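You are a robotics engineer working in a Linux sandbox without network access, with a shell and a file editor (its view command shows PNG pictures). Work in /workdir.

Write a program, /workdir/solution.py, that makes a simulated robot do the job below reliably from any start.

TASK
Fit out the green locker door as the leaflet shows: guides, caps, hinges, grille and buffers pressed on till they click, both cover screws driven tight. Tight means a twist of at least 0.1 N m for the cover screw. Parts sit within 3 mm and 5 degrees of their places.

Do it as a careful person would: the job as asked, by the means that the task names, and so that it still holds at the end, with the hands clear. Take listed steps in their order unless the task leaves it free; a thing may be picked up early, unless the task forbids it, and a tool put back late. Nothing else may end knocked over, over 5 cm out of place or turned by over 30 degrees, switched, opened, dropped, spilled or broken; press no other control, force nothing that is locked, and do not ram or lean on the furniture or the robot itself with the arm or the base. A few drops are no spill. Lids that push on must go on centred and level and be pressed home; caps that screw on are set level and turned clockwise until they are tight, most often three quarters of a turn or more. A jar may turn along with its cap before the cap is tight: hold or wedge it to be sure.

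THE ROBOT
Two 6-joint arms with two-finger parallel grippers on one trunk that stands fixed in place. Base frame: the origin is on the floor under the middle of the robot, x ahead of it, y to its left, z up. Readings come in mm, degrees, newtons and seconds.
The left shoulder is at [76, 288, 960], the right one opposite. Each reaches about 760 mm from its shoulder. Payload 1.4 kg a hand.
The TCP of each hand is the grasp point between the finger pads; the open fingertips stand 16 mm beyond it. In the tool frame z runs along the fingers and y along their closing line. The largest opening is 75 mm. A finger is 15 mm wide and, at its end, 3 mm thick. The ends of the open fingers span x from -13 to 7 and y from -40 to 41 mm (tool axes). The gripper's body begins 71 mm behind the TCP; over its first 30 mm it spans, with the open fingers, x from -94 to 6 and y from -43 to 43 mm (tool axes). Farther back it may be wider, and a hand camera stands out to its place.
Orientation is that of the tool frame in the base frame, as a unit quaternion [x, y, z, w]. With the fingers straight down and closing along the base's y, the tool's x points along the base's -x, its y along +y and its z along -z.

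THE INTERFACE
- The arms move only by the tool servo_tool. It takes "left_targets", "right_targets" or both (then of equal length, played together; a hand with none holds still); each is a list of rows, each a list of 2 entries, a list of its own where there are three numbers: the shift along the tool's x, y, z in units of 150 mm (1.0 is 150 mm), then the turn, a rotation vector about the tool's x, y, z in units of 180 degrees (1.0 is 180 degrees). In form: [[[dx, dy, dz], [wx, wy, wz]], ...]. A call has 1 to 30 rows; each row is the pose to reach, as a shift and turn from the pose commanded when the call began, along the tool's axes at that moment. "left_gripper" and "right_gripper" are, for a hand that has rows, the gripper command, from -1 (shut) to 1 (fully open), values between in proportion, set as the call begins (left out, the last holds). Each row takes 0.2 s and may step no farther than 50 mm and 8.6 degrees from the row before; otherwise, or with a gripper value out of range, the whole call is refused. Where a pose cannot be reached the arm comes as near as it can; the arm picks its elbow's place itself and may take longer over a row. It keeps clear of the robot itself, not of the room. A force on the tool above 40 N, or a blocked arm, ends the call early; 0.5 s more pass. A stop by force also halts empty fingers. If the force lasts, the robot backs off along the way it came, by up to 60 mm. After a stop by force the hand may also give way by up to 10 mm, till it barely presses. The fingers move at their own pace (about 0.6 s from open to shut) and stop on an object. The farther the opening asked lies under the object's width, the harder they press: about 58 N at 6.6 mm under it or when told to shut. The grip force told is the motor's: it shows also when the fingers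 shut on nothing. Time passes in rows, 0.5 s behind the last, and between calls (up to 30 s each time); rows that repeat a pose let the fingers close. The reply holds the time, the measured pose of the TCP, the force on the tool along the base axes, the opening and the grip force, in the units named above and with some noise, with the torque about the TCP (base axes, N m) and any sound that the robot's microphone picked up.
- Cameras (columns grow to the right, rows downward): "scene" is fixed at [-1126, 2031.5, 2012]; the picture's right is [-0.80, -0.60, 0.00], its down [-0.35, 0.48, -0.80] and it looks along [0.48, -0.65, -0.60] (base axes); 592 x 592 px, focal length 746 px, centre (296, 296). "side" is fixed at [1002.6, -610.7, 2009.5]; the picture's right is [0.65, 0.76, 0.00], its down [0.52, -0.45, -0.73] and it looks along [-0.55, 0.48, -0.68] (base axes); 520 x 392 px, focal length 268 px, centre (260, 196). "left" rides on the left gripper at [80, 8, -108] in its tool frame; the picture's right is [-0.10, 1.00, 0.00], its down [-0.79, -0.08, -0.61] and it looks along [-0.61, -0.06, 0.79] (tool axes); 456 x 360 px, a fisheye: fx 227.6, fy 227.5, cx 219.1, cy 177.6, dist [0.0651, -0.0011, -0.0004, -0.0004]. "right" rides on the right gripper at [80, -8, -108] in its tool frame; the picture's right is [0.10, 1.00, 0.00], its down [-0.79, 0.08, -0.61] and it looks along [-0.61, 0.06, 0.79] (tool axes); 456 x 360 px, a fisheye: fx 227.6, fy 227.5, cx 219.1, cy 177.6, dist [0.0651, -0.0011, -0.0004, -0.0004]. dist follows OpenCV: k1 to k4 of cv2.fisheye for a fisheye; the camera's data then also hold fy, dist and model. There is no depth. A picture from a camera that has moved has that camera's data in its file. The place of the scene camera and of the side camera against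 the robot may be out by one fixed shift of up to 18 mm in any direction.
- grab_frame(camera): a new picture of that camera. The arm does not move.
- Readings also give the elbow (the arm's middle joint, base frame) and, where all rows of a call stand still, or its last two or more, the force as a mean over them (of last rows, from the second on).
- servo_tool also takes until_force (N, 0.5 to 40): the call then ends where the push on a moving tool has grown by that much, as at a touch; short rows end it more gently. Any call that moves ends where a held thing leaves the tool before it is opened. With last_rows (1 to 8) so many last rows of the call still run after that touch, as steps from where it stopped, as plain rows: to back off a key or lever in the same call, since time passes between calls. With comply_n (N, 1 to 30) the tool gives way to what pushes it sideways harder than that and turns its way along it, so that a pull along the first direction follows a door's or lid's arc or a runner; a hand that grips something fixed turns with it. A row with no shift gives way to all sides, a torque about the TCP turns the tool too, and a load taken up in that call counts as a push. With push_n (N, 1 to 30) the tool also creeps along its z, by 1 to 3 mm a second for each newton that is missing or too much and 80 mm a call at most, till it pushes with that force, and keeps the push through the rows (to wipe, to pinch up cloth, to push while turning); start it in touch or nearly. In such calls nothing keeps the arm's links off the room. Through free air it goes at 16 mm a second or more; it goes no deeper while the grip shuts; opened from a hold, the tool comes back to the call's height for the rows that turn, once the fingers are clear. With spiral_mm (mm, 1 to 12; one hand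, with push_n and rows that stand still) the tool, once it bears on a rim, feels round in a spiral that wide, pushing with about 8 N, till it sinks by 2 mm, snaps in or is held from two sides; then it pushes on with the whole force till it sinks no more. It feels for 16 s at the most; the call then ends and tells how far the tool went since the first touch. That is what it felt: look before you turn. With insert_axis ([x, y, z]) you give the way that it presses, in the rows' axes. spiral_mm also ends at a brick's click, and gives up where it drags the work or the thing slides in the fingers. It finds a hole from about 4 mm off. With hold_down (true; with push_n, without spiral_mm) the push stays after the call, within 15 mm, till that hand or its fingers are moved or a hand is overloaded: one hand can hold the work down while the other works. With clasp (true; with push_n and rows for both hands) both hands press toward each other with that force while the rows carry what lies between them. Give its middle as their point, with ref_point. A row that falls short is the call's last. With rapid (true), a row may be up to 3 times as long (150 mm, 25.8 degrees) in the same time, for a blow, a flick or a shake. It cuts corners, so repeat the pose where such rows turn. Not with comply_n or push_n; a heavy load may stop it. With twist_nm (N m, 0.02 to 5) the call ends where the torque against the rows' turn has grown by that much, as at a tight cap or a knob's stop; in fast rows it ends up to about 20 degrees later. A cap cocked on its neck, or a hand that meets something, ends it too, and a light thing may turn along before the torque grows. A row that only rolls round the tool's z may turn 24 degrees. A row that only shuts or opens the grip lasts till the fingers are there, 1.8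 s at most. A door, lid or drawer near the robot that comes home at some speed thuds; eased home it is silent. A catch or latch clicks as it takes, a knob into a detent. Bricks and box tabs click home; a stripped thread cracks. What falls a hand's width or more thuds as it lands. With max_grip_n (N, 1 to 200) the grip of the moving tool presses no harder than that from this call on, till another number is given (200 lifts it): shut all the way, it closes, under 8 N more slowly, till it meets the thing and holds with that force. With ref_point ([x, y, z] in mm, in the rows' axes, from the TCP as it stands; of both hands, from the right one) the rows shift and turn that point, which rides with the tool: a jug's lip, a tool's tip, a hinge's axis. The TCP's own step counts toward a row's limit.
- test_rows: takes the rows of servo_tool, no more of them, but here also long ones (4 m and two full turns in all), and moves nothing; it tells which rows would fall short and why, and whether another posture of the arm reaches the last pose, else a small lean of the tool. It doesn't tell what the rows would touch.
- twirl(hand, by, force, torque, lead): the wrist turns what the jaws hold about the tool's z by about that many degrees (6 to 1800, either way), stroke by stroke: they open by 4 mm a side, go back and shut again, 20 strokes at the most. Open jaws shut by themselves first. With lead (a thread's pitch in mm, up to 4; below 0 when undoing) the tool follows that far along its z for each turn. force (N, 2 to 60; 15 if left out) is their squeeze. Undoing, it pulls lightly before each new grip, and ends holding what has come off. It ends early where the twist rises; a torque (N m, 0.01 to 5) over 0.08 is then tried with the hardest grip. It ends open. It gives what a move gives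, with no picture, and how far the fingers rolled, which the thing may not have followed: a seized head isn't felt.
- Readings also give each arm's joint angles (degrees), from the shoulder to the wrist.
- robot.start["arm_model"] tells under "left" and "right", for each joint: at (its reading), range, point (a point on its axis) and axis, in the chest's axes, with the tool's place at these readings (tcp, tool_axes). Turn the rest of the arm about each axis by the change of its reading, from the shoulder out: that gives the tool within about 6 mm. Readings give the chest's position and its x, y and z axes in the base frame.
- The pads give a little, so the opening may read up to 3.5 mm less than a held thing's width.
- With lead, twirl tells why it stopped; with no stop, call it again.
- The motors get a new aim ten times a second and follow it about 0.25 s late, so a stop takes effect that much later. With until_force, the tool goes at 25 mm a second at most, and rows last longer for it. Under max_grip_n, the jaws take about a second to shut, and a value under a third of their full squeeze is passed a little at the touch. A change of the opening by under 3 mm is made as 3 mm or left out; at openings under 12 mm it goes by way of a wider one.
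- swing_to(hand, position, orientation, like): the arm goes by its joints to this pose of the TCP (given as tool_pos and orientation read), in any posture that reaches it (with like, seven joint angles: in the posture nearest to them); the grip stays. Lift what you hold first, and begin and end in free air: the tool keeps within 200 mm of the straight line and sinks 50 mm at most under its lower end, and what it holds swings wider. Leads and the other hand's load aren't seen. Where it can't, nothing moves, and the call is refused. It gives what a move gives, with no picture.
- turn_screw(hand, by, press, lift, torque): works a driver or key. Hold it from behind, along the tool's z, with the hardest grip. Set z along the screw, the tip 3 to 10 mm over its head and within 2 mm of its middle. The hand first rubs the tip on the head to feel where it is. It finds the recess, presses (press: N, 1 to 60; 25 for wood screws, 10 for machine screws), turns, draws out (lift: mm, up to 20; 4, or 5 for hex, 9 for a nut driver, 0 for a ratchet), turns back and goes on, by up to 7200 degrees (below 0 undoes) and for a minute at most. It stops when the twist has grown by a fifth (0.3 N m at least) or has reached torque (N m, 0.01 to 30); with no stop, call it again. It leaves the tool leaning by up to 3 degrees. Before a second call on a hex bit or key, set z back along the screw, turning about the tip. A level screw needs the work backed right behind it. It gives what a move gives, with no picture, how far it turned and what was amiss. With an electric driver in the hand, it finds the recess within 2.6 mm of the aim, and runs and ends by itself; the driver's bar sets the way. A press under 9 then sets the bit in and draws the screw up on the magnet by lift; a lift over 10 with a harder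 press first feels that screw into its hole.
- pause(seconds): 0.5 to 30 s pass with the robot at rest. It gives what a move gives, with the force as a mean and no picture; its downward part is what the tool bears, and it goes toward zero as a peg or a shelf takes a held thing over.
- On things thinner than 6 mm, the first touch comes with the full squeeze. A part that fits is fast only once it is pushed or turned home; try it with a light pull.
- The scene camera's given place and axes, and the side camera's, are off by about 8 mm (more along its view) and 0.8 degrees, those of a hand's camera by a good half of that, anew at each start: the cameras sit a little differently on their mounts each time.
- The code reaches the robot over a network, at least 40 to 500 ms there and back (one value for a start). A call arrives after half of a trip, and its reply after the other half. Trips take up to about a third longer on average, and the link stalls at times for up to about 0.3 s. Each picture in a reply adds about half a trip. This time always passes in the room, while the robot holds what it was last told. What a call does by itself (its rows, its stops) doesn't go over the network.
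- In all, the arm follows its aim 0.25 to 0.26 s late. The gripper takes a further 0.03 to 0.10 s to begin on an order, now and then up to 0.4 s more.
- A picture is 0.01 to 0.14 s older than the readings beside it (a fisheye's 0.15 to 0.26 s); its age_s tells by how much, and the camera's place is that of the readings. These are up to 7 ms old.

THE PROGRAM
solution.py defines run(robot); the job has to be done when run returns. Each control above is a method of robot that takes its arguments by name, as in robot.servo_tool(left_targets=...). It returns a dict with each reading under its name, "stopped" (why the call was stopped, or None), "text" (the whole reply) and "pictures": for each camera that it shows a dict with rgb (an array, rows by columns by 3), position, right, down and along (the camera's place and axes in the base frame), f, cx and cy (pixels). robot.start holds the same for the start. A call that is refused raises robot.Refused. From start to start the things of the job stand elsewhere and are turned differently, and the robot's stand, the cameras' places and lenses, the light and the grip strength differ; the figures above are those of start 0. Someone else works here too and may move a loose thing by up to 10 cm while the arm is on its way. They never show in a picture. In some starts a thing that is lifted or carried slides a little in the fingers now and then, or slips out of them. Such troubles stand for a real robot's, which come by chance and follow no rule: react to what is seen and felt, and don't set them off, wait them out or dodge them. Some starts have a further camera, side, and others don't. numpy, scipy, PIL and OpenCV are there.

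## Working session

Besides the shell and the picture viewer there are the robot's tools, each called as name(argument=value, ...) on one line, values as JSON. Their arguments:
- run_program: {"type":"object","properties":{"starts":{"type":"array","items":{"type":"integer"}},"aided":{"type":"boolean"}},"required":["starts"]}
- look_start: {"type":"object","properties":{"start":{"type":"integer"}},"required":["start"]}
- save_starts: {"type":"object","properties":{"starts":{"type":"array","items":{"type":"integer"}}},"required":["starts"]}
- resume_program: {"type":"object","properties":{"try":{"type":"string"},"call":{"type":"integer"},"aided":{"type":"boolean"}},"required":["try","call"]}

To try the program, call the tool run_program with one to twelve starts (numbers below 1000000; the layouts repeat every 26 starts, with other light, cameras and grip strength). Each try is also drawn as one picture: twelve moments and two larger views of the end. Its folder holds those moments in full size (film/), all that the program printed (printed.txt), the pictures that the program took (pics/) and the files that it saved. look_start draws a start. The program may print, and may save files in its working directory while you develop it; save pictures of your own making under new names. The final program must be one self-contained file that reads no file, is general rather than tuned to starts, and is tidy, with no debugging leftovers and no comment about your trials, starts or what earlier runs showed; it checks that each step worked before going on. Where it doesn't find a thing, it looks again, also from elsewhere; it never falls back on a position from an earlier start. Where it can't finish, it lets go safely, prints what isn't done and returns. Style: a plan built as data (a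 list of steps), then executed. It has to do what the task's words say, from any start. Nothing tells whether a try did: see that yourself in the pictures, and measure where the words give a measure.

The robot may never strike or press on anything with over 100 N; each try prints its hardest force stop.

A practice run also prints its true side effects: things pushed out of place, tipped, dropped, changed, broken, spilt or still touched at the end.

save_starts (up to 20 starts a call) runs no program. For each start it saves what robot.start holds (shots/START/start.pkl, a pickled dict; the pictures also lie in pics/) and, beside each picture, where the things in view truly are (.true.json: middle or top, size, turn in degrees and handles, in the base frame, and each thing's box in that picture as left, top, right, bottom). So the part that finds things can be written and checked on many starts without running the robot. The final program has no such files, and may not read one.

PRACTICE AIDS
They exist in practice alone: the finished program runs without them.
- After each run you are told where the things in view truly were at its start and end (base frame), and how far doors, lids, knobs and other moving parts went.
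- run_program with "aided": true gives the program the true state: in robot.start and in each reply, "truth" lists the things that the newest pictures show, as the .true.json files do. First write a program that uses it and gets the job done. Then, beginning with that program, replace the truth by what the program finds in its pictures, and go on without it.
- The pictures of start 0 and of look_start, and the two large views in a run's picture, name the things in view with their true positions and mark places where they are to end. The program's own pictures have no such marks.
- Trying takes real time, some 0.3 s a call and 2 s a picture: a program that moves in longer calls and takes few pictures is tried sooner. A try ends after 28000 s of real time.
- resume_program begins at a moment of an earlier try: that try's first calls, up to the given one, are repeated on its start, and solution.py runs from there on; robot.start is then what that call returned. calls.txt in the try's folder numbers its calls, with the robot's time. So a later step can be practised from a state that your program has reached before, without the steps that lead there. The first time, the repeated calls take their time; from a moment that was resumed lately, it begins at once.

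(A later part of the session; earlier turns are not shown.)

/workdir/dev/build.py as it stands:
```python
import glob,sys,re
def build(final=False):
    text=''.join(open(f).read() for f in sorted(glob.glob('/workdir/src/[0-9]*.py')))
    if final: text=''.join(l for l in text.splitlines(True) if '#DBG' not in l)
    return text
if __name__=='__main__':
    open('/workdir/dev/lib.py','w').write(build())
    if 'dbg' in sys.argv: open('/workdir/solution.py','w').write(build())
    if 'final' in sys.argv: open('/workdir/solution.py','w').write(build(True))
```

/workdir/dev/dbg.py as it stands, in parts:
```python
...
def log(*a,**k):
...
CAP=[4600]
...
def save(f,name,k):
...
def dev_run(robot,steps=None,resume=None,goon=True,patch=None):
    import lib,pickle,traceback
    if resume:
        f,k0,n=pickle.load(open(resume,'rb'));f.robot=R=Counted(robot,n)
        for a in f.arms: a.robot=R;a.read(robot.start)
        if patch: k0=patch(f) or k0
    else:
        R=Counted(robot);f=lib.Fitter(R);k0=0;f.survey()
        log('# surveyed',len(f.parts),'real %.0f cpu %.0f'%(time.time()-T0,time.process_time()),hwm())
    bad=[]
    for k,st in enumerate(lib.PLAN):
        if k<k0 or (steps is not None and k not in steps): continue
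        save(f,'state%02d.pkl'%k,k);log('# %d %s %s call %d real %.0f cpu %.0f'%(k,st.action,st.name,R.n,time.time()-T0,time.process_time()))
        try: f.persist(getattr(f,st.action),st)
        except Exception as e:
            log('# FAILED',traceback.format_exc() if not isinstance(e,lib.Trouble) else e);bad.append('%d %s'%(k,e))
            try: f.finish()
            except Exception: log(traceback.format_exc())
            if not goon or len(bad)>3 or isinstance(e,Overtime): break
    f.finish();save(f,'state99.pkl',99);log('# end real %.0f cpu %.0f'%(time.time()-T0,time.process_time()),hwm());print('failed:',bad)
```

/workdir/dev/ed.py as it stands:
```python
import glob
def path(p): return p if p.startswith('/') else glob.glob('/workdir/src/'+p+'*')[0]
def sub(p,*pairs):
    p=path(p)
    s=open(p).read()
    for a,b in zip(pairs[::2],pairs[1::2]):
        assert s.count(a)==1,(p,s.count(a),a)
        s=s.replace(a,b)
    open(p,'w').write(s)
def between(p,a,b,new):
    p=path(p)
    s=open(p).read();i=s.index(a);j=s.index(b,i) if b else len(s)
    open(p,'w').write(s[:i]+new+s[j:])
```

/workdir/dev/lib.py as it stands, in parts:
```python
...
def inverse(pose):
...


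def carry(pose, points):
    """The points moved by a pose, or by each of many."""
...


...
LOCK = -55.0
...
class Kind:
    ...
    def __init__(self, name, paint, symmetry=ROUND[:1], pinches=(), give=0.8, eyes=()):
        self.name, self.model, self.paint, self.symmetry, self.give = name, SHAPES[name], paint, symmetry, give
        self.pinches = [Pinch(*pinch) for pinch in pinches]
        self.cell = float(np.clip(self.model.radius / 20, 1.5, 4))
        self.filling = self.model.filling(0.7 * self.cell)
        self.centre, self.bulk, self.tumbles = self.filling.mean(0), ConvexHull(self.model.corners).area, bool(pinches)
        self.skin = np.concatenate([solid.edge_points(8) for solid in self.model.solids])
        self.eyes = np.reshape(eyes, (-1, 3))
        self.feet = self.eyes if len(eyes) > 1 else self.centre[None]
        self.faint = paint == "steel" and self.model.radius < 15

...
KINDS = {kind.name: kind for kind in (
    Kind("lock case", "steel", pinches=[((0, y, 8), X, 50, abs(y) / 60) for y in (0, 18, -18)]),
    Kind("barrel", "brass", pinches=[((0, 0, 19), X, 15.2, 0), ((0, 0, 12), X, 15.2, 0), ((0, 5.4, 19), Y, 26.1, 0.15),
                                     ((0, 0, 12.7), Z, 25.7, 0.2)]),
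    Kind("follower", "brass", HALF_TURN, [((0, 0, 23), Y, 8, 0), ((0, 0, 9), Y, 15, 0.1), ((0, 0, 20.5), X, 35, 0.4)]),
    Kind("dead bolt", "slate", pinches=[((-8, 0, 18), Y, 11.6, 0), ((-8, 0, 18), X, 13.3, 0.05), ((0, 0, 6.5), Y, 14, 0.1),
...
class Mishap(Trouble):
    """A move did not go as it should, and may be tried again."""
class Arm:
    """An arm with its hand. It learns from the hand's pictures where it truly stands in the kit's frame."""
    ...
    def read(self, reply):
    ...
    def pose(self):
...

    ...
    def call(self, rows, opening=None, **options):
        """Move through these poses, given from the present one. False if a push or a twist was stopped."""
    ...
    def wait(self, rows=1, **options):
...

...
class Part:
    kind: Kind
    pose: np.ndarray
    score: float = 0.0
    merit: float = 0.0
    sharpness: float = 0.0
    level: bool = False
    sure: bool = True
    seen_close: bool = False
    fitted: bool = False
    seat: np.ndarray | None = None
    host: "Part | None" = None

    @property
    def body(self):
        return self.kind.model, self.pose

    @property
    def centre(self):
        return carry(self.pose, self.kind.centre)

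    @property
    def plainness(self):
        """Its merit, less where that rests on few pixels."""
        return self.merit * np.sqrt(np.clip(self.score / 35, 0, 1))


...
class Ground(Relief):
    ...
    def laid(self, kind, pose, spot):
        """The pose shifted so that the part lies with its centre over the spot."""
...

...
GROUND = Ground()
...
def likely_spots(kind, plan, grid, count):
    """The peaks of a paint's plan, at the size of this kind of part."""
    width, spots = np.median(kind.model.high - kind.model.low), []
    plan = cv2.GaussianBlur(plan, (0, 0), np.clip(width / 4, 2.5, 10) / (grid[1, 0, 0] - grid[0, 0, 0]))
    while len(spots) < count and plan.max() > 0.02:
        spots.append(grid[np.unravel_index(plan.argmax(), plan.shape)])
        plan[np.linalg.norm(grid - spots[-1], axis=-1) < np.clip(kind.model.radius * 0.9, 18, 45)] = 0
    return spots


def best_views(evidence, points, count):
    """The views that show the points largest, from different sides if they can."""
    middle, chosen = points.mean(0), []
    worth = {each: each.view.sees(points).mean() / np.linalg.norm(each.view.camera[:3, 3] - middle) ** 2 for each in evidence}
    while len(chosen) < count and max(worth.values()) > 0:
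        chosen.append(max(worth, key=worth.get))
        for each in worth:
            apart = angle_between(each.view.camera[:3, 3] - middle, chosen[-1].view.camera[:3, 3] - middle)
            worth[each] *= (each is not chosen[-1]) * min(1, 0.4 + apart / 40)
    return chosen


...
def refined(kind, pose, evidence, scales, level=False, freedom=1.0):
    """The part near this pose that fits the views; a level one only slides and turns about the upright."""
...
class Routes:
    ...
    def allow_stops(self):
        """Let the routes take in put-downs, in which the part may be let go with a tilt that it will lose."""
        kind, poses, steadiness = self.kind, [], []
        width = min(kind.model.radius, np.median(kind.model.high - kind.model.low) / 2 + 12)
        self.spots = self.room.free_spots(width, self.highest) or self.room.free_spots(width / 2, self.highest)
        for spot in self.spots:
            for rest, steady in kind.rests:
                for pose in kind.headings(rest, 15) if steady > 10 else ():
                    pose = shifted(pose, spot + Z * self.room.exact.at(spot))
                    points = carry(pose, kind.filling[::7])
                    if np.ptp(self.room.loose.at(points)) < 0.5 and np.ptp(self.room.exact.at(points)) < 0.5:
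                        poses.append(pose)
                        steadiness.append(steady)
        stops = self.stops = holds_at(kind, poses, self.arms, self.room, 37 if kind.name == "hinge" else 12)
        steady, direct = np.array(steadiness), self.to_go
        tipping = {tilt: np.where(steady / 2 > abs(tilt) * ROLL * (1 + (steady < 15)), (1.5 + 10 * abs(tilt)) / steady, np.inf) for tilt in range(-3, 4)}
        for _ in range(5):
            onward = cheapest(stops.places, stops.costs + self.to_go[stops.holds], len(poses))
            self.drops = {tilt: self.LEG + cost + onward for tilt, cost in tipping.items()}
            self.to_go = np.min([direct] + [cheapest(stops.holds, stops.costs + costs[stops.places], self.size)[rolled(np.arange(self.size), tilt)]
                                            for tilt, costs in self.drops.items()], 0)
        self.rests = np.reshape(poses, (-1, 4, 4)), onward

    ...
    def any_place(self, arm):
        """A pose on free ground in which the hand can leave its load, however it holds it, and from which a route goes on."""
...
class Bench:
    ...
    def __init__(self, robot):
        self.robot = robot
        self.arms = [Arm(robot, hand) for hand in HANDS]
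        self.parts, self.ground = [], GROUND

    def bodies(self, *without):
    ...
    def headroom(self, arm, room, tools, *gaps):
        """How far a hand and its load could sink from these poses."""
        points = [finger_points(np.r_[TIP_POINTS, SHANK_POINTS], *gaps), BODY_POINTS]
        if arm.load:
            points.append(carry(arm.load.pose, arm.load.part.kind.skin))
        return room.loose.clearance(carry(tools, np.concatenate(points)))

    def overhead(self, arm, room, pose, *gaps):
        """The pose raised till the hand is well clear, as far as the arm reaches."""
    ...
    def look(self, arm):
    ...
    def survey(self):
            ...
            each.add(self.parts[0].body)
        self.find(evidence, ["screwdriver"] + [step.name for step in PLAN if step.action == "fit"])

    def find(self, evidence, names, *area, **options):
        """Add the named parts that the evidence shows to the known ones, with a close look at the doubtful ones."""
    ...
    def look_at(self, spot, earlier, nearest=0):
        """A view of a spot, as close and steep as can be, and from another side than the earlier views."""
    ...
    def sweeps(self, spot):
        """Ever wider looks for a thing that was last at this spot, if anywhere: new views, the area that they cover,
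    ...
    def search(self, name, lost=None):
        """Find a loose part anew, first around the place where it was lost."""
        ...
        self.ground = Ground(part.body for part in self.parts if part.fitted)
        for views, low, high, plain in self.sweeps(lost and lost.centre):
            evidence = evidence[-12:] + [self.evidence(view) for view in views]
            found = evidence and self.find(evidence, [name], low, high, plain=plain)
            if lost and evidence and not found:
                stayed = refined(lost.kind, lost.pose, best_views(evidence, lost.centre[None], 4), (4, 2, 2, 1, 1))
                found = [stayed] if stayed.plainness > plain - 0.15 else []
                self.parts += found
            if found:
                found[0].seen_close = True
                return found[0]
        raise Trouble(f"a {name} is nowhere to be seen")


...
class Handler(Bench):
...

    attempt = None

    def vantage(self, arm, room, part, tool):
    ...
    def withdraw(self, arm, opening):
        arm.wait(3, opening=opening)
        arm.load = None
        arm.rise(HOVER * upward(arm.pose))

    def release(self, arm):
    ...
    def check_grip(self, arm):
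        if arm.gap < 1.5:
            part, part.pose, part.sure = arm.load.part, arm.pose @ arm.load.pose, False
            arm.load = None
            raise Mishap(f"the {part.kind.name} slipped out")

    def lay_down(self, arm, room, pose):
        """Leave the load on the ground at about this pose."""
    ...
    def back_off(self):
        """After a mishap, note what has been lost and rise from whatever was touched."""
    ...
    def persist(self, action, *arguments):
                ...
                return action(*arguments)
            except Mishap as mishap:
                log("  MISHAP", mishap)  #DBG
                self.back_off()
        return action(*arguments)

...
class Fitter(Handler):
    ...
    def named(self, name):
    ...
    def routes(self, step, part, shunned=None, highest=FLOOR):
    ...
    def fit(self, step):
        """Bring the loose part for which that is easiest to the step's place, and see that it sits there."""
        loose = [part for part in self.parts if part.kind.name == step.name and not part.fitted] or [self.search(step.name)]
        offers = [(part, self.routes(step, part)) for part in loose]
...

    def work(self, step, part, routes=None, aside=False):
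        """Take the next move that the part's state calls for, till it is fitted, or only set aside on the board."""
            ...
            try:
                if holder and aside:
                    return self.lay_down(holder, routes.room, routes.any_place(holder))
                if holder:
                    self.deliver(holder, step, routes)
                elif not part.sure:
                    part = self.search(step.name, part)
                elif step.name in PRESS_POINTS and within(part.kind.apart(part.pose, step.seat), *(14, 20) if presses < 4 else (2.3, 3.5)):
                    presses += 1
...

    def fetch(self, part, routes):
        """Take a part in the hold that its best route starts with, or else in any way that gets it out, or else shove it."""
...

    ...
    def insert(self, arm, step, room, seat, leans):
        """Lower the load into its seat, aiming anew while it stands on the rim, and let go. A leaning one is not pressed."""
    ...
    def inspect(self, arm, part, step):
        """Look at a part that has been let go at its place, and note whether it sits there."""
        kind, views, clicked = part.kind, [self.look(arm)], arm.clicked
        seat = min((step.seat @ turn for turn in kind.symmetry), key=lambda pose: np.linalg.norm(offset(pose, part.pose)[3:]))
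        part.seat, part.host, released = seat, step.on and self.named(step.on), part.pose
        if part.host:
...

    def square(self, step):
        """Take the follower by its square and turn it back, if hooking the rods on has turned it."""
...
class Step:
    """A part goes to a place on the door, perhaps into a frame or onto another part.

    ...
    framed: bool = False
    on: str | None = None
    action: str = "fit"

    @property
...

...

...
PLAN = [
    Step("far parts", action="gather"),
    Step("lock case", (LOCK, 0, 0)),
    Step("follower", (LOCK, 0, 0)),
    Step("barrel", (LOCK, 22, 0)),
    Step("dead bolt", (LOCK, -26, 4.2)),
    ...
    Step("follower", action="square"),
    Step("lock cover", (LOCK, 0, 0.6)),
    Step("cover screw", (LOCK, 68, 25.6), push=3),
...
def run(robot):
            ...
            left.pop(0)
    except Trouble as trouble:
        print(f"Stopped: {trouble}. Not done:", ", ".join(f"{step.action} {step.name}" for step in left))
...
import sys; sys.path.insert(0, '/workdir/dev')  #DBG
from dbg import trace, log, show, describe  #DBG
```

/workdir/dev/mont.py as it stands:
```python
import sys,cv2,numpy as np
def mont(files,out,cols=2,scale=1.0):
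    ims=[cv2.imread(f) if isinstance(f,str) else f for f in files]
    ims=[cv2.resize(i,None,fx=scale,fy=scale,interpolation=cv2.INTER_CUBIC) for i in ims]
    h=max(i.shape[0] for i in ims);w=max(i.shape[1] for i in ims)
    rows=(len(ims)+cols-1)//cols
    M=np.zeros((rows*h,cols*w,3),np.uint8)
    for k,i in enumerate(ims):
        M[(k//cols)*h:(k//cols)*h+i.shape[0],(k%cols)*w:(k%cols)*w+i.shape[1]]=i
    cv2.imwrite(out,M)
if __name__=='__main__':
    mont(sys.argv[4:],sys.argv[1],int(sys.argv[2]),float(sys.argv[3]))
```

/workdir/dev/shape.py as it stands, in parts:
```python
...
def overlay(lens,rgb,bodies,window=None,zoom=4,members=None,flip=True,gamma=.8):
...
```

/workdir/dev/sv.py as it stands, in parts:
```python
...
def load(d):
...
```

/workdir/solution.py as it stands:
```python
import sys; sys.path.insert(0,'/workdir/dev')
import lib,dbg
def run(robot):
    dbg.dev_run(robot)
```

View /workdir/v/a.png

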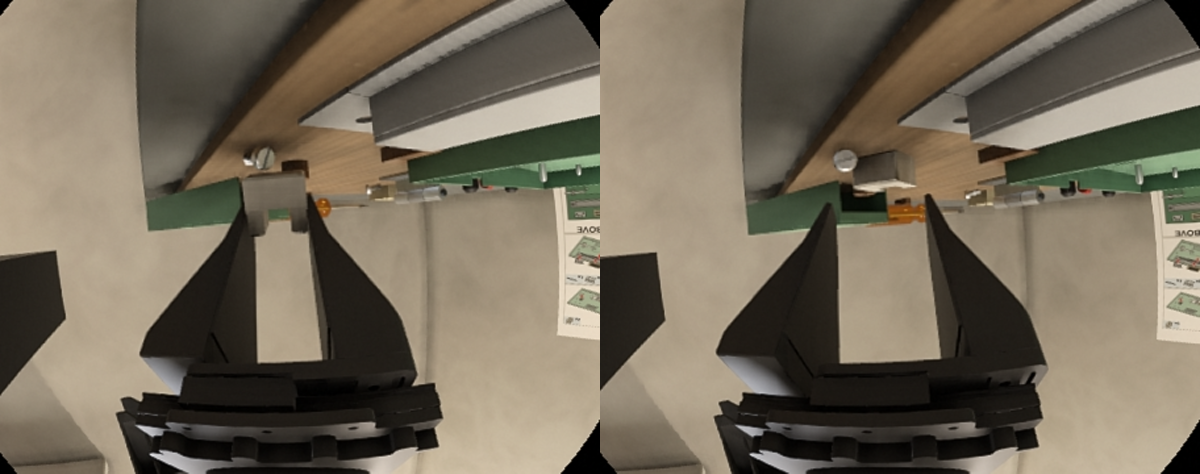

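```bash
cd /workdir/dev; cat > e1.py <<'E'
from ed import sub
sub('60','''    seat: np.ndarray | None = None
''','''    step: "Step | None" = None
    seat: np.ndarray | None = None
''')
sub('70','''        self.parts, self.ground = [], GROUND
''','''        self.parts, self.ground, self.berth = [], GROUND, 0
''')
sub('70','''        """How far a hand and its load could sink from these poses."""''','''        """How far a hand and its load could sink from these poses, less the berth for a thing that is not yet found."""''')
sub('70','''np.concatenate(points)))

    def overhead''','''np.concatenate(points))) - self.berth

    def overhead''')
sub('70','''        self.find(evidence, ["screwdriver"] + [step.name for step in PLAN if step.action == "fit"])
''','''        missing = ["screwdriver"] + [step.name for step in PLAN if step.action == "fit"]
        for part in self.find(evidence, missing):
            missing.remove(part.kind.name)
        for name in missing:
            with contextlib.suppress(Trouble):
                self.search(name)
''')
sub('70','''        for views, low, high, plain in self.sweeps(lost and lost.centre):
            evidence = evidence[-12:] + [self.evidence(view) for view in views]
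            found = evidence and self.find(evidence, [name], low, high, plain=plain)
            if lost and evidence and not found:
                stayed = refined(lost.kind, lost.pose, best_views(evidence, lost.centre[None], 4), (4, 2, 2, 1, 1))
                found = [stayed] if stayed.plainness > plain - 0.15 else []
                self.parts += found
            if found:
                found[0].seen_close = True
                return found[0]
''','''        self.berth = max(0, 0.8 * KINDS[name].girth + 0.2 * KINDS[name].model.radius - 10)
        try:
            for views, low, high, plain in self.sweeps(lost and lost.centre):
                evidence = evidence[-12:] + [self.evidence(view) for view in views]
                keep(self, name, lost, [each.view for each in evidence], low, high, plain)  #DBG
                found = evidence and self.find(evidence, [name], low, high, plain=plain)
                watching = lost and not found and best_views(evidence, lost.centre[None], 4)
                if watching:
                    stayed = refined(lost.kind, lost.pose, watching, (4, 2, 2, 1, 1))
                    found = [stayed] if stayed.plainness > plain - 0.15 else []
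                    self.parts += found
                if found:
                    found[0].seen_close = True
                    return found[0]
        finally:
            self.berth = 0
''')
sub('64','''    while len(chosen) < count and max(worth.values()) > 0:''','''    while len(chosen) < count and max(worth.values(), default=0) > 0:''')
sub('64','''    width, spots = np.median(kind.model.high - kind.model.low), []
    plan = cv2.GaussianBlur(plan, (0, 0), np.clip(width / 4, 2.5, 10) / (grid[1, 0, 0] - grid[0, 0, 0]))
''','''    plan, spots = cv2.GaussianBlur(plan, (0, 0), np.clip(kind.girth / 4, 2.5, 10) / (grid[1, 0, 0] - grid[0, 0, 0])), []
''')
sub('66','''np.median(kind.model.high - kind.model.low) / 2 + 12)''','''kind.girth / 2 + 12)''')
sub('25','''        self.cell = float(np.clip(self.model.radius / 20, 1.5, 4))
''','''        self.cell, self.girth = float(np.clip(self.model.radius / 20, 1.5, 4)), np.median(self.model.high - self.model.low)
''')
sub('74','''    attempt = None
''','''    attempt, shaken = None, False
''')
sub('74','''        arm.wait(3, opening=opening)
        arm.load = None
''','''        arm.load = None
        arm.wait(3, opening=opening)
''')
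sub('74','''            part, part.pose, part.sure = arm.load.part, arm.pose @ arm.load.pose, False
            arm.load = None
''','''            part, pose, arm.load, self.shaken = arm.load.part, arm.pose @ arm.load.pose, None, True
            part.pose, part.sure = GROUND.laid(part.kind, pose, carry(pose, part.kind.centre)), False
''')
sub('74','''            except Mishap as mishap:
                log("  MISHAP", mishap)  #DBG
                self.back_off()
        return action''','''            except (Mishap, ValueError) as mishap:
                log("  MISHAP", mishap, *traceback.format_exception(mishap) if isinstance(mishap, ValueError) else ())  #DBG
                self.back_off()
        return action''')
sub('76','''        loose = [part for part in self.parts if part.kind.name == step.name and not part.fitted] or''','''        self.review(step)
        loose = [part for part in self.parts if part.kind.name == step.name and not part.fitted] or''')
sub('76','''                if holder and aside:
                    return self.lay_down(holder, routes.room, routes.any_place(holder))
                if holder:
''','''                if holder and aside:
                    return self.lay_down(holder, routes.room, routes.any_place(holder))
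                if holder and step.over and self.shaken:
                    self.lay_down(holder, routes.room, routes.any_place(holder))
                    self.review(step)
                elif holder:
''')
sub('76','''    def fetch(self, part, routes):''','''    def review(self, step):
        """If something has fallen, look at the parts that this step shuts in, and fit those again that it has knocked out."""
        if step.over and self.shaken:
            for part in [part for part in self.parts if part.kind.name in step.over]:
                for view in self.look_at(part.centre, []):
                    self.inspect(view.arm, part, part.step)
                if not part.fitted:
                    self.work(part.step, part)
            self.square(self.named("follower").step)
            self.shaken = False

    def fetch(self, part, routes):''')
sub('76','''[self.look(arm)], arm.clicked
''','''[self.look(arm)], arm.clicked and step.clicks
''')
sub('76','''        part.seat, part.host, released = seat,''','''        part.step, part.seat, part.host, released = step, seat,''')
sub('80','''    """A part goes to a place on the door, perhaps into a frame or onto another part.''','''    """A part goes to a place on the door, perhaps into a frame, onto another part or over others.''')
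sub('80','''    on: str | None = None
''','''    on: str | None = None
    over: tuple = ()
''')
sub('80','''(LOCK, 0, 0.6)),''','''(LOCK, 0, 0.6), over=("barrel", "dead bolt", "latch rod")),''')
sub('80','''    except Trouble as trouble:''','''    except (Trouble, ValueError) as trouble:''')
sub('99','''trace, log, show, describe  #DBG''','''trace, log, show, describe, keep  #DBG
import traceback  #DBG''')
E
PYTHONPATH=. python e1.py
cat >> dbg.py <<'E'
K=[0]
def keep(f,*what):
    import pickle,copyreg,lib
    if not KEEP[0]: return
    K[0]+=1;save(f,'search%02d.pkl'%K[0],what);log('  keep',K[0],what[0])
KEEP=[False]
def force_drops(steps,seed):
    """Open the fingers part way through the first long carry of these steps."""
    import lib
    rng=np.random.default_rng(seed);call=lib.Arm.call;KEEP[0]=True
    def dropping(arm,rows,opening=None,**o):
        if arm.load and STEP[0] in steps and len(rows)>=9 and np.linalg.norm(rows[-1][:3,3])>70 and not o:
            steps.remove(STEP[0]);n=int(len(rows)*rng.uniform(.45,.9))
            call(arm,rows[:n]);log('  DROP',arm.load.part.kind.name,arm.pose[:3,3]);call(arm,[np.eye(4)]*4,min(75,arm.gap+25));call(arm,[rows[n-1]@lib.inverse(rows[n-1])]*4,0)
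            raise lib.Mishap('forced drop')
        return call(arm,rows,opening,**o)
    lib.Arm.call=dropping
STEP=[-1]
E
python - <<'E'
s=open('dbg.py').read()
s=s.replace("        save(f,'state%02d.pkl'%k,k);","        STEP[0]=k;save(f,'state%02d.pkl'%k,k);").replace("(k,st.action,st.name,R.n,time.time()-T0,time.process_time()))","(k,st.action,st.name,R.n,time.time()-T0,time.process_time()),hwm())")
open('dbg.py','w').write(s)
E
cat > wrap_drop.py <<'E'
import sys; sys.path.insert(0,'/workdir/dev')
import lib,dbg,numpy as np
def run(robot):
    seed=int(abs(robot.start['left_orientation'][0]*1e3+robot.start['left_tool_pos'][0]*10+robot.start['right_tool_pos'][1]*1000))
    rng=np.random.default_rng(seed)
    steps=[10,18]+[int(rng.choice(c)) for c in ([1,2,3,4,5],[7,8],[11,19,21],[15,16])]
    dbg.log('drops',steps);dbg.force_drops(steps,seed);dbg.CAP[0]=3200
    dbg.dev_run(robot,steps=[0,1,2,3,4,5,6,7,8,9,10,11,15,16,18,19,21])
E
python build.py && python -c "import lib; print({k:(round(v.girth),round(v.model.radius)) for k,v in lib.KINDS.items()})" && cp wrap_drop.py ../solution.py
```

```text
{'lock case': (50, 56), 'barrel': (26, 20), 'follower': (28, 26), 'dead bolt': (24, 23), 'rod guide': (26, 20), 'latch rod': (14, 93), 'lock cover': (56, 83), 'cover screw': (11, 12), 'grille': (36, 44), 'hinge': (31, 35), 'stiffener': (40, 155), 'push cap': (16, 15), 'buffer': (14, 15), 'screwdriver': (27, 86), 'leaflet': (265, 266)}
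```

run_program(starts=[182,184,187,189,191,195,199])

```text
start 182: the program ran to its end; ended at 3078 s after 1483 calls; force stops 0; side effects: none; picture: runs/048_start182/film.png
truly, at the start (base frame, mm): lock case middle [354.0, 146.0, 757.0], turned -13.0 degrees; latch follower middle [545.0, 84.0, 766.0], turned -88.0 degrees; profile barrel middle [482.0, 75.0, 765.0], turned -8.0 degrees; dead bolt middle [560.0, 127.0, 764.0], turned -110.0 degrees; flat latch rod middle [540.0, 225.0, 766.0], turned 0.0 degrees; flat latch rod middle [540.0, 275.0, 766.0], turned 0.0 degrees; green lock cover middle [349.0, -482.0, 762.0], turned -90.0 degrees; door stiffener middle [373.0, -120.0, 760.0], turned -90.0 degrees; rod guide middle [493.0, 329.0, 748.0], turned 72.0 degrees; door buffer middle [691.0, -327.0, 751.0], turned -7.0 degrees; clip-on hinge middle [334.0, -360.0, 765.0], turned -80.0 degrees; cover screw middle [390.0, -314.0, 756.0], turned -70.0 degrees; rod guide middle [435.0, 121.0, 760.0], turned 31.0 degrees; door buffer middle [609.0, -318.0, 759.0], turned 138.0 degrees; clip-on hinge middle [487.0, -459.0, 765.0], turned 134.0 degrees; cover screw middle [416.0, -342.0, 756.0], turned -135.0 degrees
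truly, at the end (base frame, mm): lock case middle [481.0, -120.0, 760.0], turned -90.0 degrees; flat latch rod middle [496.0, -206.0, 771.0], turned -90.0 degrees; flat latch rod middle [466.0, -35.0, 771.0], turned 90.0 degrees; green lock cover middle [481.0, -120.0, 772.0], turned 90.0 degrees; door stiffener middle [558.0, -121.0, 763.0], turned 90.0 degrees; rod guide middle [496.0, -256.0, 768.0], turned -91.0 degrees; push cap middle [558.0, 21.0, 767.0], turned 13.0 degrees; door buffer middle [444.0, -18.0, 766.0], turned -15.0 degrees; clip-on hinge middle [615.0, -13.0, 768.0], turned -90.0 degrees; cover screw middle [481.0, -53.0, 789.0], turned 168.0 degrees; rod guide middle [466.0, 14.0, 768.0], turned -90.0 degrees; door buffer middle [609.0, -318.0, 759.0], turned 138.0 degrees; clip-on hinge middle [495.0, -461.0, 765.0], turned 146.0 degrees; vent grille middle [612.0, -121.0, 763.0], turned 90.0 degrees; amber screwdriver middle [518.0, -522.0, 772.0], turned 0.0 degrees
failed: []

start 184: the program ran to its end; ended at 3206 s after 1813 calls; force stops 0; side effects: none; picture: runs/048_start184/film.png
truly, at the start (base frame, mm): lock case middle [380.0, 116.0, 757.0], turned 85.0 degrees; latch follower middle [348.0, 221.0, 766.0], turned 169.0 degrees; profile barrel middle [404.0, 272.0, 765.0], turned -133.0 degrees; dead bolt middle [650.0, 114.0, 764.0], turned 82.0 degrees; flat latch rod middle [540.0, 225.0, 766.0], turned 0.0 degrees; flat latch rod middle [540.0, 275.0, 766.0], turned 0.0 degrees; green lock cover middle [431.0, -386.0, 768.0], turned -101.0 degrees; door stiffener middle [373.0, -120.0, 760.0], turned -90.0 degrees; rod guide middle [623.0, 327.0, 754.0], turned 53.0 degrees; push cap middle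 [617.0, -412.0, 761.0], turned 14.0 degrees; door buffer middle [667.0, -292.0, 759.0], turned 172.0 degrees; clip-on hinge middle [327.0, -365.0, 763.0], turned 15.0 degrees; cover screw middle [387.0, -519.0, 756.0], turned -125.0 degrees; rod guide middle [399.0, 218.0, 760.0], turned -114.0 degrees; push cap middle [671.0, -362.0, 761.0], turned -127.0 degrees; door buffer middle [666.0, -319.0, 759.0], turned 97.0 degrees
truly, at the end (base frame, mm): lock case middle [478.0, -122.0, 760.0], turned -90.0 degrees; latch follower middle [478.0, -122.0, 769.0], turned 92.0 degrees; profile barrel middle [479.0, -95.0, 768.0], turned -90.0 degrees; dead bolt middle [478.0, -148.0, 771.0], turned -90.0 degrees; flat latch rod middle [493.0, -207.0, 771.0], turned -90.0 degrees; flat latch rod middle [464.0, -37.0, 771.0], turned 90.0 degrees; green lock cover middle [519.0, -237.0, 786.0], turned 8.0 degrees; door stiffener middle [373.0, -96.0, 760.0], turned 90.0 degrees; rod guide middle [494.0, -257.0, 768.0], turned -91.0 degrees; push cap middle [624.0, -408.0, 760.0], turned 3.0 degrees; door buffer middle [666.0, -293.0, 759.0], turned 172.0 degrees; clip-on hinge middle [323.0, -366.0, 762.0], turned 16.0 degrees; cover screw middle [479.0, -54.0, 789.0], turned -59.0 degrees; rod guide middle [464.0, 13.0, 768.0], turned -90.0 degrees; push cap middle [670.0, -363.0, 761.0], turned -127.0 degrees; door buffer middle [665.0, -320.0, 759.0], turned 97.0 degrees
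failed: ['10 a lock cover is nowhere to be seen', '18 ']

start 187: the program ran to its end; ended at 3201 s after 1460 calls; force stops 0; side effects: none; picture: runs/048_start187/film.png
truly, at the start (base frame, mm): lock case middle [345.0, 225.0, 757.0], turned -90.0 degrees; latch follower middle [352.0, 377.0, 766.0], turned 104.0 degrees; profile barrel middle [289.0, 185.0, 765.0], turned -60.0 degrees; dead bolt middle [616.0, 176.0, 764.0], turned -96.0 degrees; flat latch rod middle [490.0, 325.0, 766.0], turned 0.0 degrees; flat latch rod middle [490.0, 375.0, 766.0], turned 0.0 degrees; green lock cover middle [390.0, -355.0, 768.0], turned 0.0 degrees; door stiffener middle [323.0, -20.0, 760.0], turned -90.0 degrees; rod guide middle [478.0, 182.0, 760.0], turned -31.0 degrees; push cap middle [551.0, -331.0, 761.0], turned -64.0 degrees; door buffer middle [617.0, -224.0, 759.0], turned -57.0 degrees; clip-on hinge middle [404.0, -265.0, 765.0], turned -90.0 degrees; cover screw middle [365.0, -288.0, 756.0], turned 96.0 degrees; rod guide middle [434.0, 434.0, 753.0], turned 57.0 degrees; push cap middle [551.0, -296.0, 761.0], turned 107.0 degrees; door buffer middle [591.0, -259.0, 759.0], turned -62.0 degrees
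truly, at the end (base frame, mm): lock case middle [431.0, -20.0, 760.0], turned -90.0 degrees; flat latch rod middle [416.0, 66.0, 771.0], turned 90.0 degrees; flat latch rod middle [445.0, -104.0, 771.0], turned -90.0 degrees; green lock cover middle [440.0, -15.0, 780.0], turned 90.0 degrees; door stiffener middle [507.0, -21.0, 763.0], turned -90.0 degrees; push cap middle [507.0, 122.0, 767.0], turned -86.0 degrees; door buffer middle [617.0, -224.0, 759.0], turned -57.0 degrees; clip-on hinge middle [404.0, -265.0, 765.0], turned -90.0 degrees; rod guide middle [415.0, 115.0, 768.0], turned -90.0 degrees; push cap middle [551.0, -296.0, 761.0], turned 107.0 degrees; door buffer middle [591.0, -259.0, 759.0], turned -62.0 degrees; clip-on hinge middle [477.0, -160.0, 776.0], turned 94.0 degrees; cover screw middle [522.0, -385.0, 756.0], turned 89.0 degrees; vent grille middle [561.0, -20.0, 763.0], turned -90.0 degrees; amber screwdriver middle [468.0, -422.0, 772.0], turned 0.0 degrees; green locker door middle [485.0, -20.0, 769.0], turned -90.0 degrees
failed: ['10 a lock cover is nowhere to be seen', '11 a cover screw is nowhere to be seen', '16 no hand can take the hinge', '21 ']

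start 189: the program ran to its end; ended at 3208 s after 1487 calls; force stops 0; side effects: none; picture: runs/048_start189/film.png
truly, at the start (base frame, mm): lock case middle [374.0, 257.0, 757.0], turned -24.0 degrees; latch follower middle [535.0, 247.0, 766.0], turned -43.0 degrees; profile barrel middle [396.0, 372.0, 765.0], turned -167.0 degrees; dead bolt middle [667.0, 340.0, 764.0], turned -79.0 degrees; flat latch rod middle [540.0, 375.0, 766.0], turned 0.0 degrees; flat latch rod middle [540.0, 425.0, 766.0], turned 0.0 degrees; green lock cover middle [440.0, -305.0, 768.0], turned 0.0 degrees; door stiffener middle [373.0, 30.0, 760.0], turned -90.0 degrees; rod guide middle [325.0, 340.0, 754.0], turned 158.0 degrees; push cap middle [646.0, -249.0, 761.0], turned 168.0 degrees; door buffer middle [657.0, -180.0, 759.0], turned -165.0 degrees; clip-on hinge middle [454.0, -215.0, 765.0], turned -90.0 degrees; cover screw middle [372.0, -377.0, 756.0], turned -162.0 degrees; rod guide middle [510.0, 302.0, 760.0], turned 41.0 degrees; push cap middle [577.0, -171.0, 761.0], turned -46.0 degrees; door buffer middle [671.0, -74.0, 759.0], turned -76.0 degrees
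truly, at the end (base frame, mm): lock case middle [480.0, 30.0, 760.0], turned -90.0 degrees; latch follower middle [480.0, 30.0, 769.0], turned -90.0 degrees; profile barrel middle [481.0, 57.0, 768.0], turned -90.0 degrees; dead bolt middle [479.0, 5.0, 771.0], turned -90.0 degrees; flat latch rod middle [465.0, 115.0, 771.0], turned 89.0 degrees; flat latch rod middle [514.0, -48.0, 770.0], turned -108.0 degrees; green lock cover middle [513.0, -79.0, 781.0], turned 70.0 degrees; door stiffener middle [379.0, -14.0, 766.0], turned -82.0 degrees; door buffer middle [657.0, -180.0, 759.0], turned -165.0 degrees; clip-on hinge middle [454.0, -215.0, 765.0], turned -90.0 degrees; cover screw middle [480.0, 98.0, 789.0], turned 163.0 degrees; rod guide middle [465.0, 165.0, 768.0], turned 90.0 degrees; push cap middle [577.0, -171.0, 761.0], turned -46.0 degrees; door buffer middle [339.0, -156.0, 759.0], turned 86.0 degrees; clip-on hinge middle [396.0, 37.0, 765.0], turned 95.0 degrees; vent grille middle [612.0, 30.0, 763.0], turned -90.0 degrees
failed: ['8 a latch rod is nowhere to be seen', '10 a lock cover is nowhere to be seen', '16 no hand can take the hinge', '18 ']

start 191: the program ran to its end; ended at 3204 s after 1638 calls; force stops 1, the hardest at 42 N; side effects: ld stiffener on the floor; picture: runs/048_start191/film.png
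truly, at the start (base frame, mm): lock case middle [345.0, 225.0, 757.0], turned -90.0 degrees; latch follower middle [420.0, 205.0, 766.0], turned -90.0 degrees; profile barrel middle [490.0, 205.0, 765.0], turned -90.0 degrees; dead bolt middle [652.0, 257.0, 747.0], turned -4.0 degrees; flat latch rod middle [490.0, 325.0, 766.0], turned 0.0 degrees; flat latch rod middle [490.0, 375.0, 766.0], turned 0.0 degrees; green lock cover middle [390.0, -355.0, 768.0], turned 0.0 degrees; door stiffener middle [323.0, -20.0, 760.0], turned -90.0 degrees; rod guide middle [578.0, 420.0, 754.0], turned 113.0 degrees; door buffer middle [600.0, -245.0, 759.0], turned 110.0 degrees; clip-on hinge middle [443.0, -230.0, 765.0], turned -15.0 degrees; cover screw middle [315.0, -285.0, 756.0], turned 149.0 degrees; rod guide middle [469.0, 287.0, 760.0], turned -122.0 degrees; push cap middle [547.0, -301.0, 761.0], turned -173.0 degrees; door buffer middle [621.0, -177.0, 759.0], turned 29.0 degrees; clip-on hinge middle [529.0, -358.0, 765.0], turned 62.0 degrees
truly, at the end (base frame, mm): lock case middle [430.0, -21.0, 760.0], turned -90.0 degrees; flat latch rod middle [415.0, 64.0, 771.0], turned 90.0 degrees; flat latch rod middle [445.0, -106.0, 771.0], turned -90.0 degrees; green lock cover middle [430.0, -21.0, 772.0], turned 91.0 degrees; door stiffener middle [217.0, -113.0, 8.0], turned -117.0 degrees; rod guide middle [446.0, -155.0, 768.0], turned -89.0 degrees; push cap middle [393.0, -280.0, 760.0], turned -139.0 degrees; door buffer middle [601.0, -244.0, 759.0], turned 64.0 degrees; clip-on hinge middle [565.0, 88.0, 768.0], turned -90.0 degrees; rod guide middle [415.0, 115.0, 768.0], turned 91.0 degrees; push cap middle [507.0, 122.0, 767.0], turned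 177.0 degrees; door buffer middle [355.0, 284.0, 763.0], turned 80.0 degrees; clip-on hinge middle [529.0, -358.0, 765.0], turned 62.0 degrees; cover screw middle [430.0, 47.0, 789.0], turned 0.0 degrees; vent grille middle [561.0, -20.0, 763.0], turned -90.0 degrees; amber screwdriver middle [468.0, -422.0, 772.0], turned 0.0 degrees
failed: ['10 a lock cover is nowhere to be seen', '18 no hand can take the stiffener', '21 ']

start 195: the program ran to its end; ended at 3206 s after 1463 calls; force stops 0; side effects: none; picture: runs/048_start195/film.png
truly, at the start (base frame, mm): lock case middle [363.0, 193.0, 757.0], turned 52.0 degrees; latch follower middle [366.0, 283.0, 766.0], turned 19.0 degrees; profile barrel middle [534.0, 242.0, 765.0], turned 98.0 degrees; dead bolt middle [578.0, 235.0, 764.0], turned -178.0 degrees; flat latch rod middle [540.0, 275.0, 766.0], turned 0.0 degrees; flat latch rod middle [540.0, 325.0, 766.0], turned 0.0 degrees; green lock cover middle [440.0, -405.0, 768.0], turned 0.0 degrees; door stiffener middle [353.0, -118.0, 760.0], turned 81.0 degrees; rod guide middle [451.0, 200.0, 760.0], turned 10.0 degrees; push cap middle [610.0, -379.0, 761.0], turned 98.0 degrees; door buffer middle [662.0, -295.0, 759.0], turned 83.0 degrees; clip-on hinge middle [383.0, -474.0, 765.0], turned -32.0 degrees; cover screw middle [413.0, -319.0, 756.0], turned -67.0 degrees; rod guide middle [503.0, 190.0, 760.0], turned 0.0 degrees; push cap middle [565.0, -384.0, 761.0], turned 91.0 degrees; door buffer middle [635.0, -342.0, 763.0], turned -90.0 degrees
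truly, at the end (base frame, mm): lock case middle [479.0, -70.0, 760.0], turned -90.0 degrees; latch follower middle [479.0, -69.0, 769.0], turned 91.0 degrees; profile barrel middle [479.0, -42.0, 768.0], turned -89.0 degrees; dead bolt middle [478.0, -95.0, 771.0], turned -91.0 degrees; flat latch rod middle [494.0, -154.0, 771.0], turned -90.0 degrees; flat latch rod middle [465.0, 15.0, 771.0], turned 90.0 degrees; green lock cover middle [534.0, -84.0, 776.0], turned 89.0 degrees; door stiffener middle [353.0, -118.0, 760.0], turned 81.0 degrees; rod guide middle [464.0, 65.0, 768.0], turned 90.0 degrees; push cap middle [610.0, -379.0, 761.0], turned 98.0 degrees; door buffer middle [662.0, -295.0, 759.0], turned 83.0 degrees; clip-on hinge middle [383.0, -474.0, 765.0], turned -32.0 degrees; rod guide middle [494.0, -205.0, 768.0], turned 90.0 degrees; push cap middle [565.0, -384.0, 761.0], turned 91.0 degrees; door buffer middle [635.0, -342.0, 763.0], turned -90.0 degrees; clip-on hinge middle [489.0, -99.0, 788.0], turned -95.0 degrees
failed: ['10 a lock cover is nowhere to be seen', '16 ']

start 199: the program ran to its end; ended at 2623 s after 1166 calls; force stops 0; side effects: ld stiffener on the floor; ld stiffener is still touched; picture: runs/048_start199/film.png
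truly, at the start (base frame, mm): lock case middle [345.0, 175.0, 757.0], turned -90.0 degrees; latch follower middle [276.0, 22.0, 754.0], turned 179.0 degrees; profile barrel middle [453.0, 165.0, 765.0], turned 173.0 degrees; dead bolt middle [530.0, 166.0, 764.0], turned -27.0 degrees; flat latch rod middle [490.0, 275.0, 766.0], turned 0.0 degrees; flat latch rod middle [490.0, 325.0, 766.0], turned 0.0 degrees; green lock cover middle [323.0, -453.0, 768.0], turned 95.0 degrees; door stiffener middle [323.0, -70.0, 760.0], turned -90.0 degrees; rod guide middle [483.0, 239.0, 760.0], turned 33.0 degrees; push cap middle [646.0, -235.0, 748.0], turned 87.0 degrees; door buffer middle [561.0, -265.0, 759.0], turned -27.0 degrees; clip-on hinge middle [490.0, -300.0, 765.0], turned -142.0 degrees; cover screw middle [336.0, -268.0, 756.0], turned 156.0 degrees; rod guide middle [365.0, 274.0, 760.0], turned -75.0 degrees; push cap middle [521.0, -380.0, 761.0], turned 48.0 degrees; door buffer middle [592.0, -358.0, 759.0], turned -112.0 degrees
truly, at the end (base frame, mm): lock case middle [430.0, -71.0, 760.0], turned -90.0 degrees; flat latch rod middle [414.0, 15.0, 771.0], turned 90.0 degrees; flat latch rod middle [445.0, -155.0, 771.0], turned -90.0 degrees; green lock cover middle [430.0, -71.0, 772.0], turned -90.0 degrees; door stiffener middle [148.0, 36.0, 156.0], turned 93.0 degrees; rod guide middle [445.0, -205.0, 768.0], turned 91.0 degrees; clip-on hinge middle [564.0, 38.0, 768.0], turned -90.0 degrees; cover screw middle [336.0, -268.0, 756.0], turned 156.0 degrees; rod guide middle [415.0, 64.0, 768.0], turned -90.0 degrees; push cap middle [507.0, 72.0, 767.0], turned 110.0 degrees; door buffer middle [393.0, 32.0, 766.0], turned -101.0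 degrees; clip-on hinge middle [298.0, -272.0, 765.0], turned 90.0 degrees; cover screw middle [430.0, -2.0, 789.0], turned 121.0 degrees; vent grille middle [561.0, -70.0, 763.0], turned -90.0 degrees; amber screwdriver middle [468.0, -472.0, 772.0], turned 0.0 degrees
failed: ['18 no hand can take the stiffener']
```

```bash
cd /workdir/runs; for d in 048*; do echo == $d; grep -E '^# [0-9Fe]|DROP|keep|^found|MISHAP' $d/trace.txt | awk '/^# 0 /{on=1} on' | sed -e 's/  */ /g' -e 's/\[ /[/g' -e 's/ call.*//' -e 's/ MISHAP forced drop//' -e 's/ MISHAP the .*lie as it did/ Mlie/' -e 's/ MISHAP the .*badly.*/ Mbad/' -e 's/^# \([0-9]*\) .*/\n#\1/' -e 's/^ keep \([0-9]*\).*/ k\1/' -e 's/^found [a-z ]*/ found/' -e 's/ \(True\|False\)$//' -e 's/DROP [a-z ]*/DROP/' | tr -d '\n' | sed 's/#/\n#/g' | grep -E 'DROP|FAIL' | cut -c1-330; grep '^# end' $d/trace.txt; done
```

```text
== 048_start182
#4 DROP[-71.8 -28.5 75.4] k2 found[-59. -21. 19.] 234/0.93/1.10
#8 DROP[-31.3 -46.4 109.8] k3 found[-30. -74. 19.] 530/1.28/1.42
#10 DROP[-102.7 -274.6 107. ] k4 found[-92. -268. 32.] 1830/1.45/1.43
#11 DROP[-29.1 10.7 129. ] k5 k6 k7 found[-75. -339. 19.] 60/0.90/0.95 MISHAP the hand touched something above the cover screw MISHAP the hand touched something above the cover screw MISHAP the hand touched something above the cover screw Mlie k8 k9 MISHAP the fingers missed the cover screw k10 k11 k12 found[-12. 82. 7.] 46/0.35
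#16 DROP[97.9 56.5 95.7] k13 k14 found[97. 65. 20.] 573/1.35/1.40
#18 DROP[-81.6 29.4 101.9] k15 found[-90. 31. 39.] 599/1.75/1.25
# end real 2184 cpu 559 ['382588', '303688']
== 048_start184
#3 DROP[-35.5 162.4 85.1] k1 found[-14. 130. 10.] 227/0.95/1.50
#7 DROP[-96.9 254.6 83.1] k3 found[-97. 247. 2.] 647/1.41/1.91
#10 MISHAP stopped in row 6 (right hand): the held thing left the tool; the commanded pose is now the measured one k5 found[-104. -265. 26.] 1656/1.64/1.66 DROP[-29.3 -111. 97.4] k6 k7 k8 k9
# FAILED a lock cover is nowhere to be seen
#15 DROP[82.1 -5.6 91.7] k10 found[87. 4. 15.] 736/1.18/1.91
#18 DROP[-92.5 25.4 104.9] k11 found[-91. 27. 27.] 412/1.25/1.34 MISHAP the stiffener did not find its seat MISHAP stopped in row 24 (right hand): the held thing left the tool; the commanded pose is now the measured one k12 found[-160. -47. 4.] 1701/1.75/1.76 MISHAP the stiffener did not find its seat MISHAP the stiffener did no
# FAILED Traceback (most recent
# end real 2717 cpu 457 ['382984', '289392']
== 048_start187
#2 DROP[-10. 190.2 101.2] k1 k2 k3 k4 found[13. 158. 19.] 147/0.63/0.92 Mlie k5 found[-126. 302. 7.] 240/0.89/1.33 Mlie k6 found[-124. 221. 7.] 248/0.84/1.46
#7 DROP[-62.2 98.5 90.1] k7 found[-76. 90. 27.] 343/0.43/1.40 MISHAP the fingers missed the latch rod k8 found[-119. 308. 1.] 630/1.44/2.12 k9 found[-119. 309. 3.] 577/1.62/1.80
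#10 DROP[-43.6 6.4 136.6] k10 k11 k12 k13
# FAILED a lock cover is nowhere to be seen
#11 DROP[-45.3 -3.5 97.2] k14 k15 k16 k17
# FAILED a cover screw is nowhere to be seen
#16 DROP[4.3 -156.1 102.9] k18 k19 found[232. -63. -9.] 40/0.11/0.87 MISHAP the fingers missed the hinge k20 k21
# FAILED no hand can take the hinge
#18 DROP[-4.2 22. 122.9] k22 found[21. 25. 16.] 1498/1.61/1.57
# FAILED Traceback (most recent
# end real 2258 cpu 591 ['439504', '387504']
== 048_start189
#1 DROP[-41.4 -6.8 114. ] k1 found[-41. -11. 14.] 982/1.32/1.58
#8 DROP[-30.6 -97.5 99.2] k2 k3 k4 k5
# FAILED a latch rod is nowhere to be seen
#10 DROP[-18.2 -108.5 107.5] k6 k7 k8 k9
# FAILED a lock cover is nowhere to be seen
#16 DROP[-81.6 -86.9 138.3] k11 found[-91. -82. 15.] 507/1.42/1.35 MISHAP stopped in row 6 (left hand): the held thing left the tool; the commanded pose is now the measured one k12 k13 k14 k15 found[205. -205. -1.] 85/0.19/0.66 MISHAP the fingers missed the hinge k16 found[206. -206. 0.] 114/0.11/0.99 Mlie k17 found[214. -215. -
# FAILED no hand can take the hinge
#18 DROP[37.6 2.6 125.9] k22 found[41. -8. 26.] 419/0.96/0.96 MISHAP the stiffener slipped out k23 found[-146. 74. 14.] 1508/1.63/1.66 Mlie k24 found[-60. 231. 18.] 520/1.54/1.55 Mlie k25 found[-165. -51. 11.] 1039/1.65/1.80 MISHAP the fingers missed the stiffener k26 found[-183. 16. 11.] 1324/1.59/1.97 Mlie k27
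# FAILED Traceback (most recent
# end real 2534 cpu 862 ['480412', '281148']
== 048_start191
#2 DROP[-39.1 13.7 99.1] k1 found[19. 3. 19.] 90/0.86/1.28
#8 DROP[48. 37.4 97.4] k5 found[36. 47. 8.] 558/1.58/1.85
#10 DROP[-46.7 2.6 105.3] k6 k7 k8 k9
# FAILED a lock cover is nowhere to be seen
#11 DROP[-6.4 -302.3 66.9] k10 found[-6. -298. 5.] 57/0.26/0.97 MISHAP the cover screw did not find its seat
#15 DROP[132.6 -162.1 77.6] k11 found[185. -162. -5.] 620/1.26/1.52
#18 DROP[34.5 5.6 122. ] k12 found[38. 9. 17.] 771/1.22/0.99 MISHAP stopped in row 6 (left hand): the held thing left the tool; the commanded pose is now the measured one Mlie k13 found[-144. 212. 25.] 1342/1.49/1.64 Mlie k14 k15 k16 found[238. -85. 0.] 195/0.30/0.90
# FAILED no hand can take the stiffener
# FAILED Traceback (most recent
# end real 2252 cpu 525 ['382480', '301576']
== 048_start195
#4 DROP[-25.6 45.9 126.3] k1 found[3. 99. 10.] 144/0.37/1.39
#8 DROP[-34.6 -43.3 80.6] k4 k5 k6 k7 found[-47. -51. 31.] 200/0.33/0.92 Mlie k8 found[-46. -89. 34.] 150/0.38/0.92 Mlie k9 MISHAP stopped in row 6 (left hand): the held thing left the tool; the commanded pose is now the measured one k10 k11 found[-43. -99. 31.] 329/0.23/1.25 MISHAP the fingers missed the latch rod k12 found[16.
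#10 DROP[-42.3 -12.8 107.2] k13 k14 k15 k16
# FAILED a lock cover is nowhere to be seen
#16 DROP[-36.6 -21.3 107.4] k21 k22
# FAILED Traceback (most recent
# end real 2336 cpu 642 ['434748', '311836']
== 048_start199
#2 DROP[-77.3 27.9 90.9] k2 found[-75. 26. 25.] 190/0.62/1.62
#8 DROP[-27.6 -104.4 98.1] k3 found[-17. -83. 15.] 577/1.64/1.97
#10 DROP[-69. -267.1 114.4] k4 found[-68. -269. 30.] 1590/1.43/1.26
#16 DROP[91.3 113.5 87.2] k5 found[93. 116. 11.] 253/0.27/1.54
#18 DROP[26. 9.9 120.4] k6 k7 found[42. 11. 20.] 1419/1.32/0.86 MISHAP the fingers missed the stiffener k8 k9 k10 found[206. -59. -5.] 147/0.39/0.81
# FAILED no hand can take the stiffener
#19 DROP[90.1 -55.4 92.8] k11 found[96. -52. 12.] 111/0.86/1.82
# end real 1802 cpu 438 ['372644', '253056']
```

```bash
cd /workdir/dev; cat > sv.py <<'E'
import sys,pickle,glob,cv2,numpy as np,lib,dbg
from lib import *
from mont import mont
from shape import overlay
def load(tag):
    r,k=tag.split(':')
    f,(name,lost,views,low,high,plain),n=pickle.load(open(glob.glob('/workdir/runs/*_start%s/search%02d.pkl'%(r,int(k)))[-1],'rb'))
    return f,name,lost,views,low,high,plain
def pic(v,bodies=(),text=''):
    if bodies:
        eye=inverse(v.camera);im=overlay(v.lens,v.rgb.astype(np.float32),[(m,eye@T) for m,T in bodies],((0,0),(456,360)),1,[0],gamma=.9)
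    else: im=v.rgb[::-1,::-1,::-1].copy()
    im=im[70:].copy();cv2.putText(im,text,(2,14),0,.5,(0,255,255),1);return im
if __name__=='__main__':
    ims=[]
    for tag in sys.argv[1:]:
        f,name,lost,views,low,high,plain=load(tag)
        ims+=[pic(v,text='%s %s'%(tag,name)) for v in views[-3:]]
    mont(ims,'/workdir/v/a.png',3,1)
E
python sv.py 184:6 187:10 189:6 195:13
```

```text
(no output)
```

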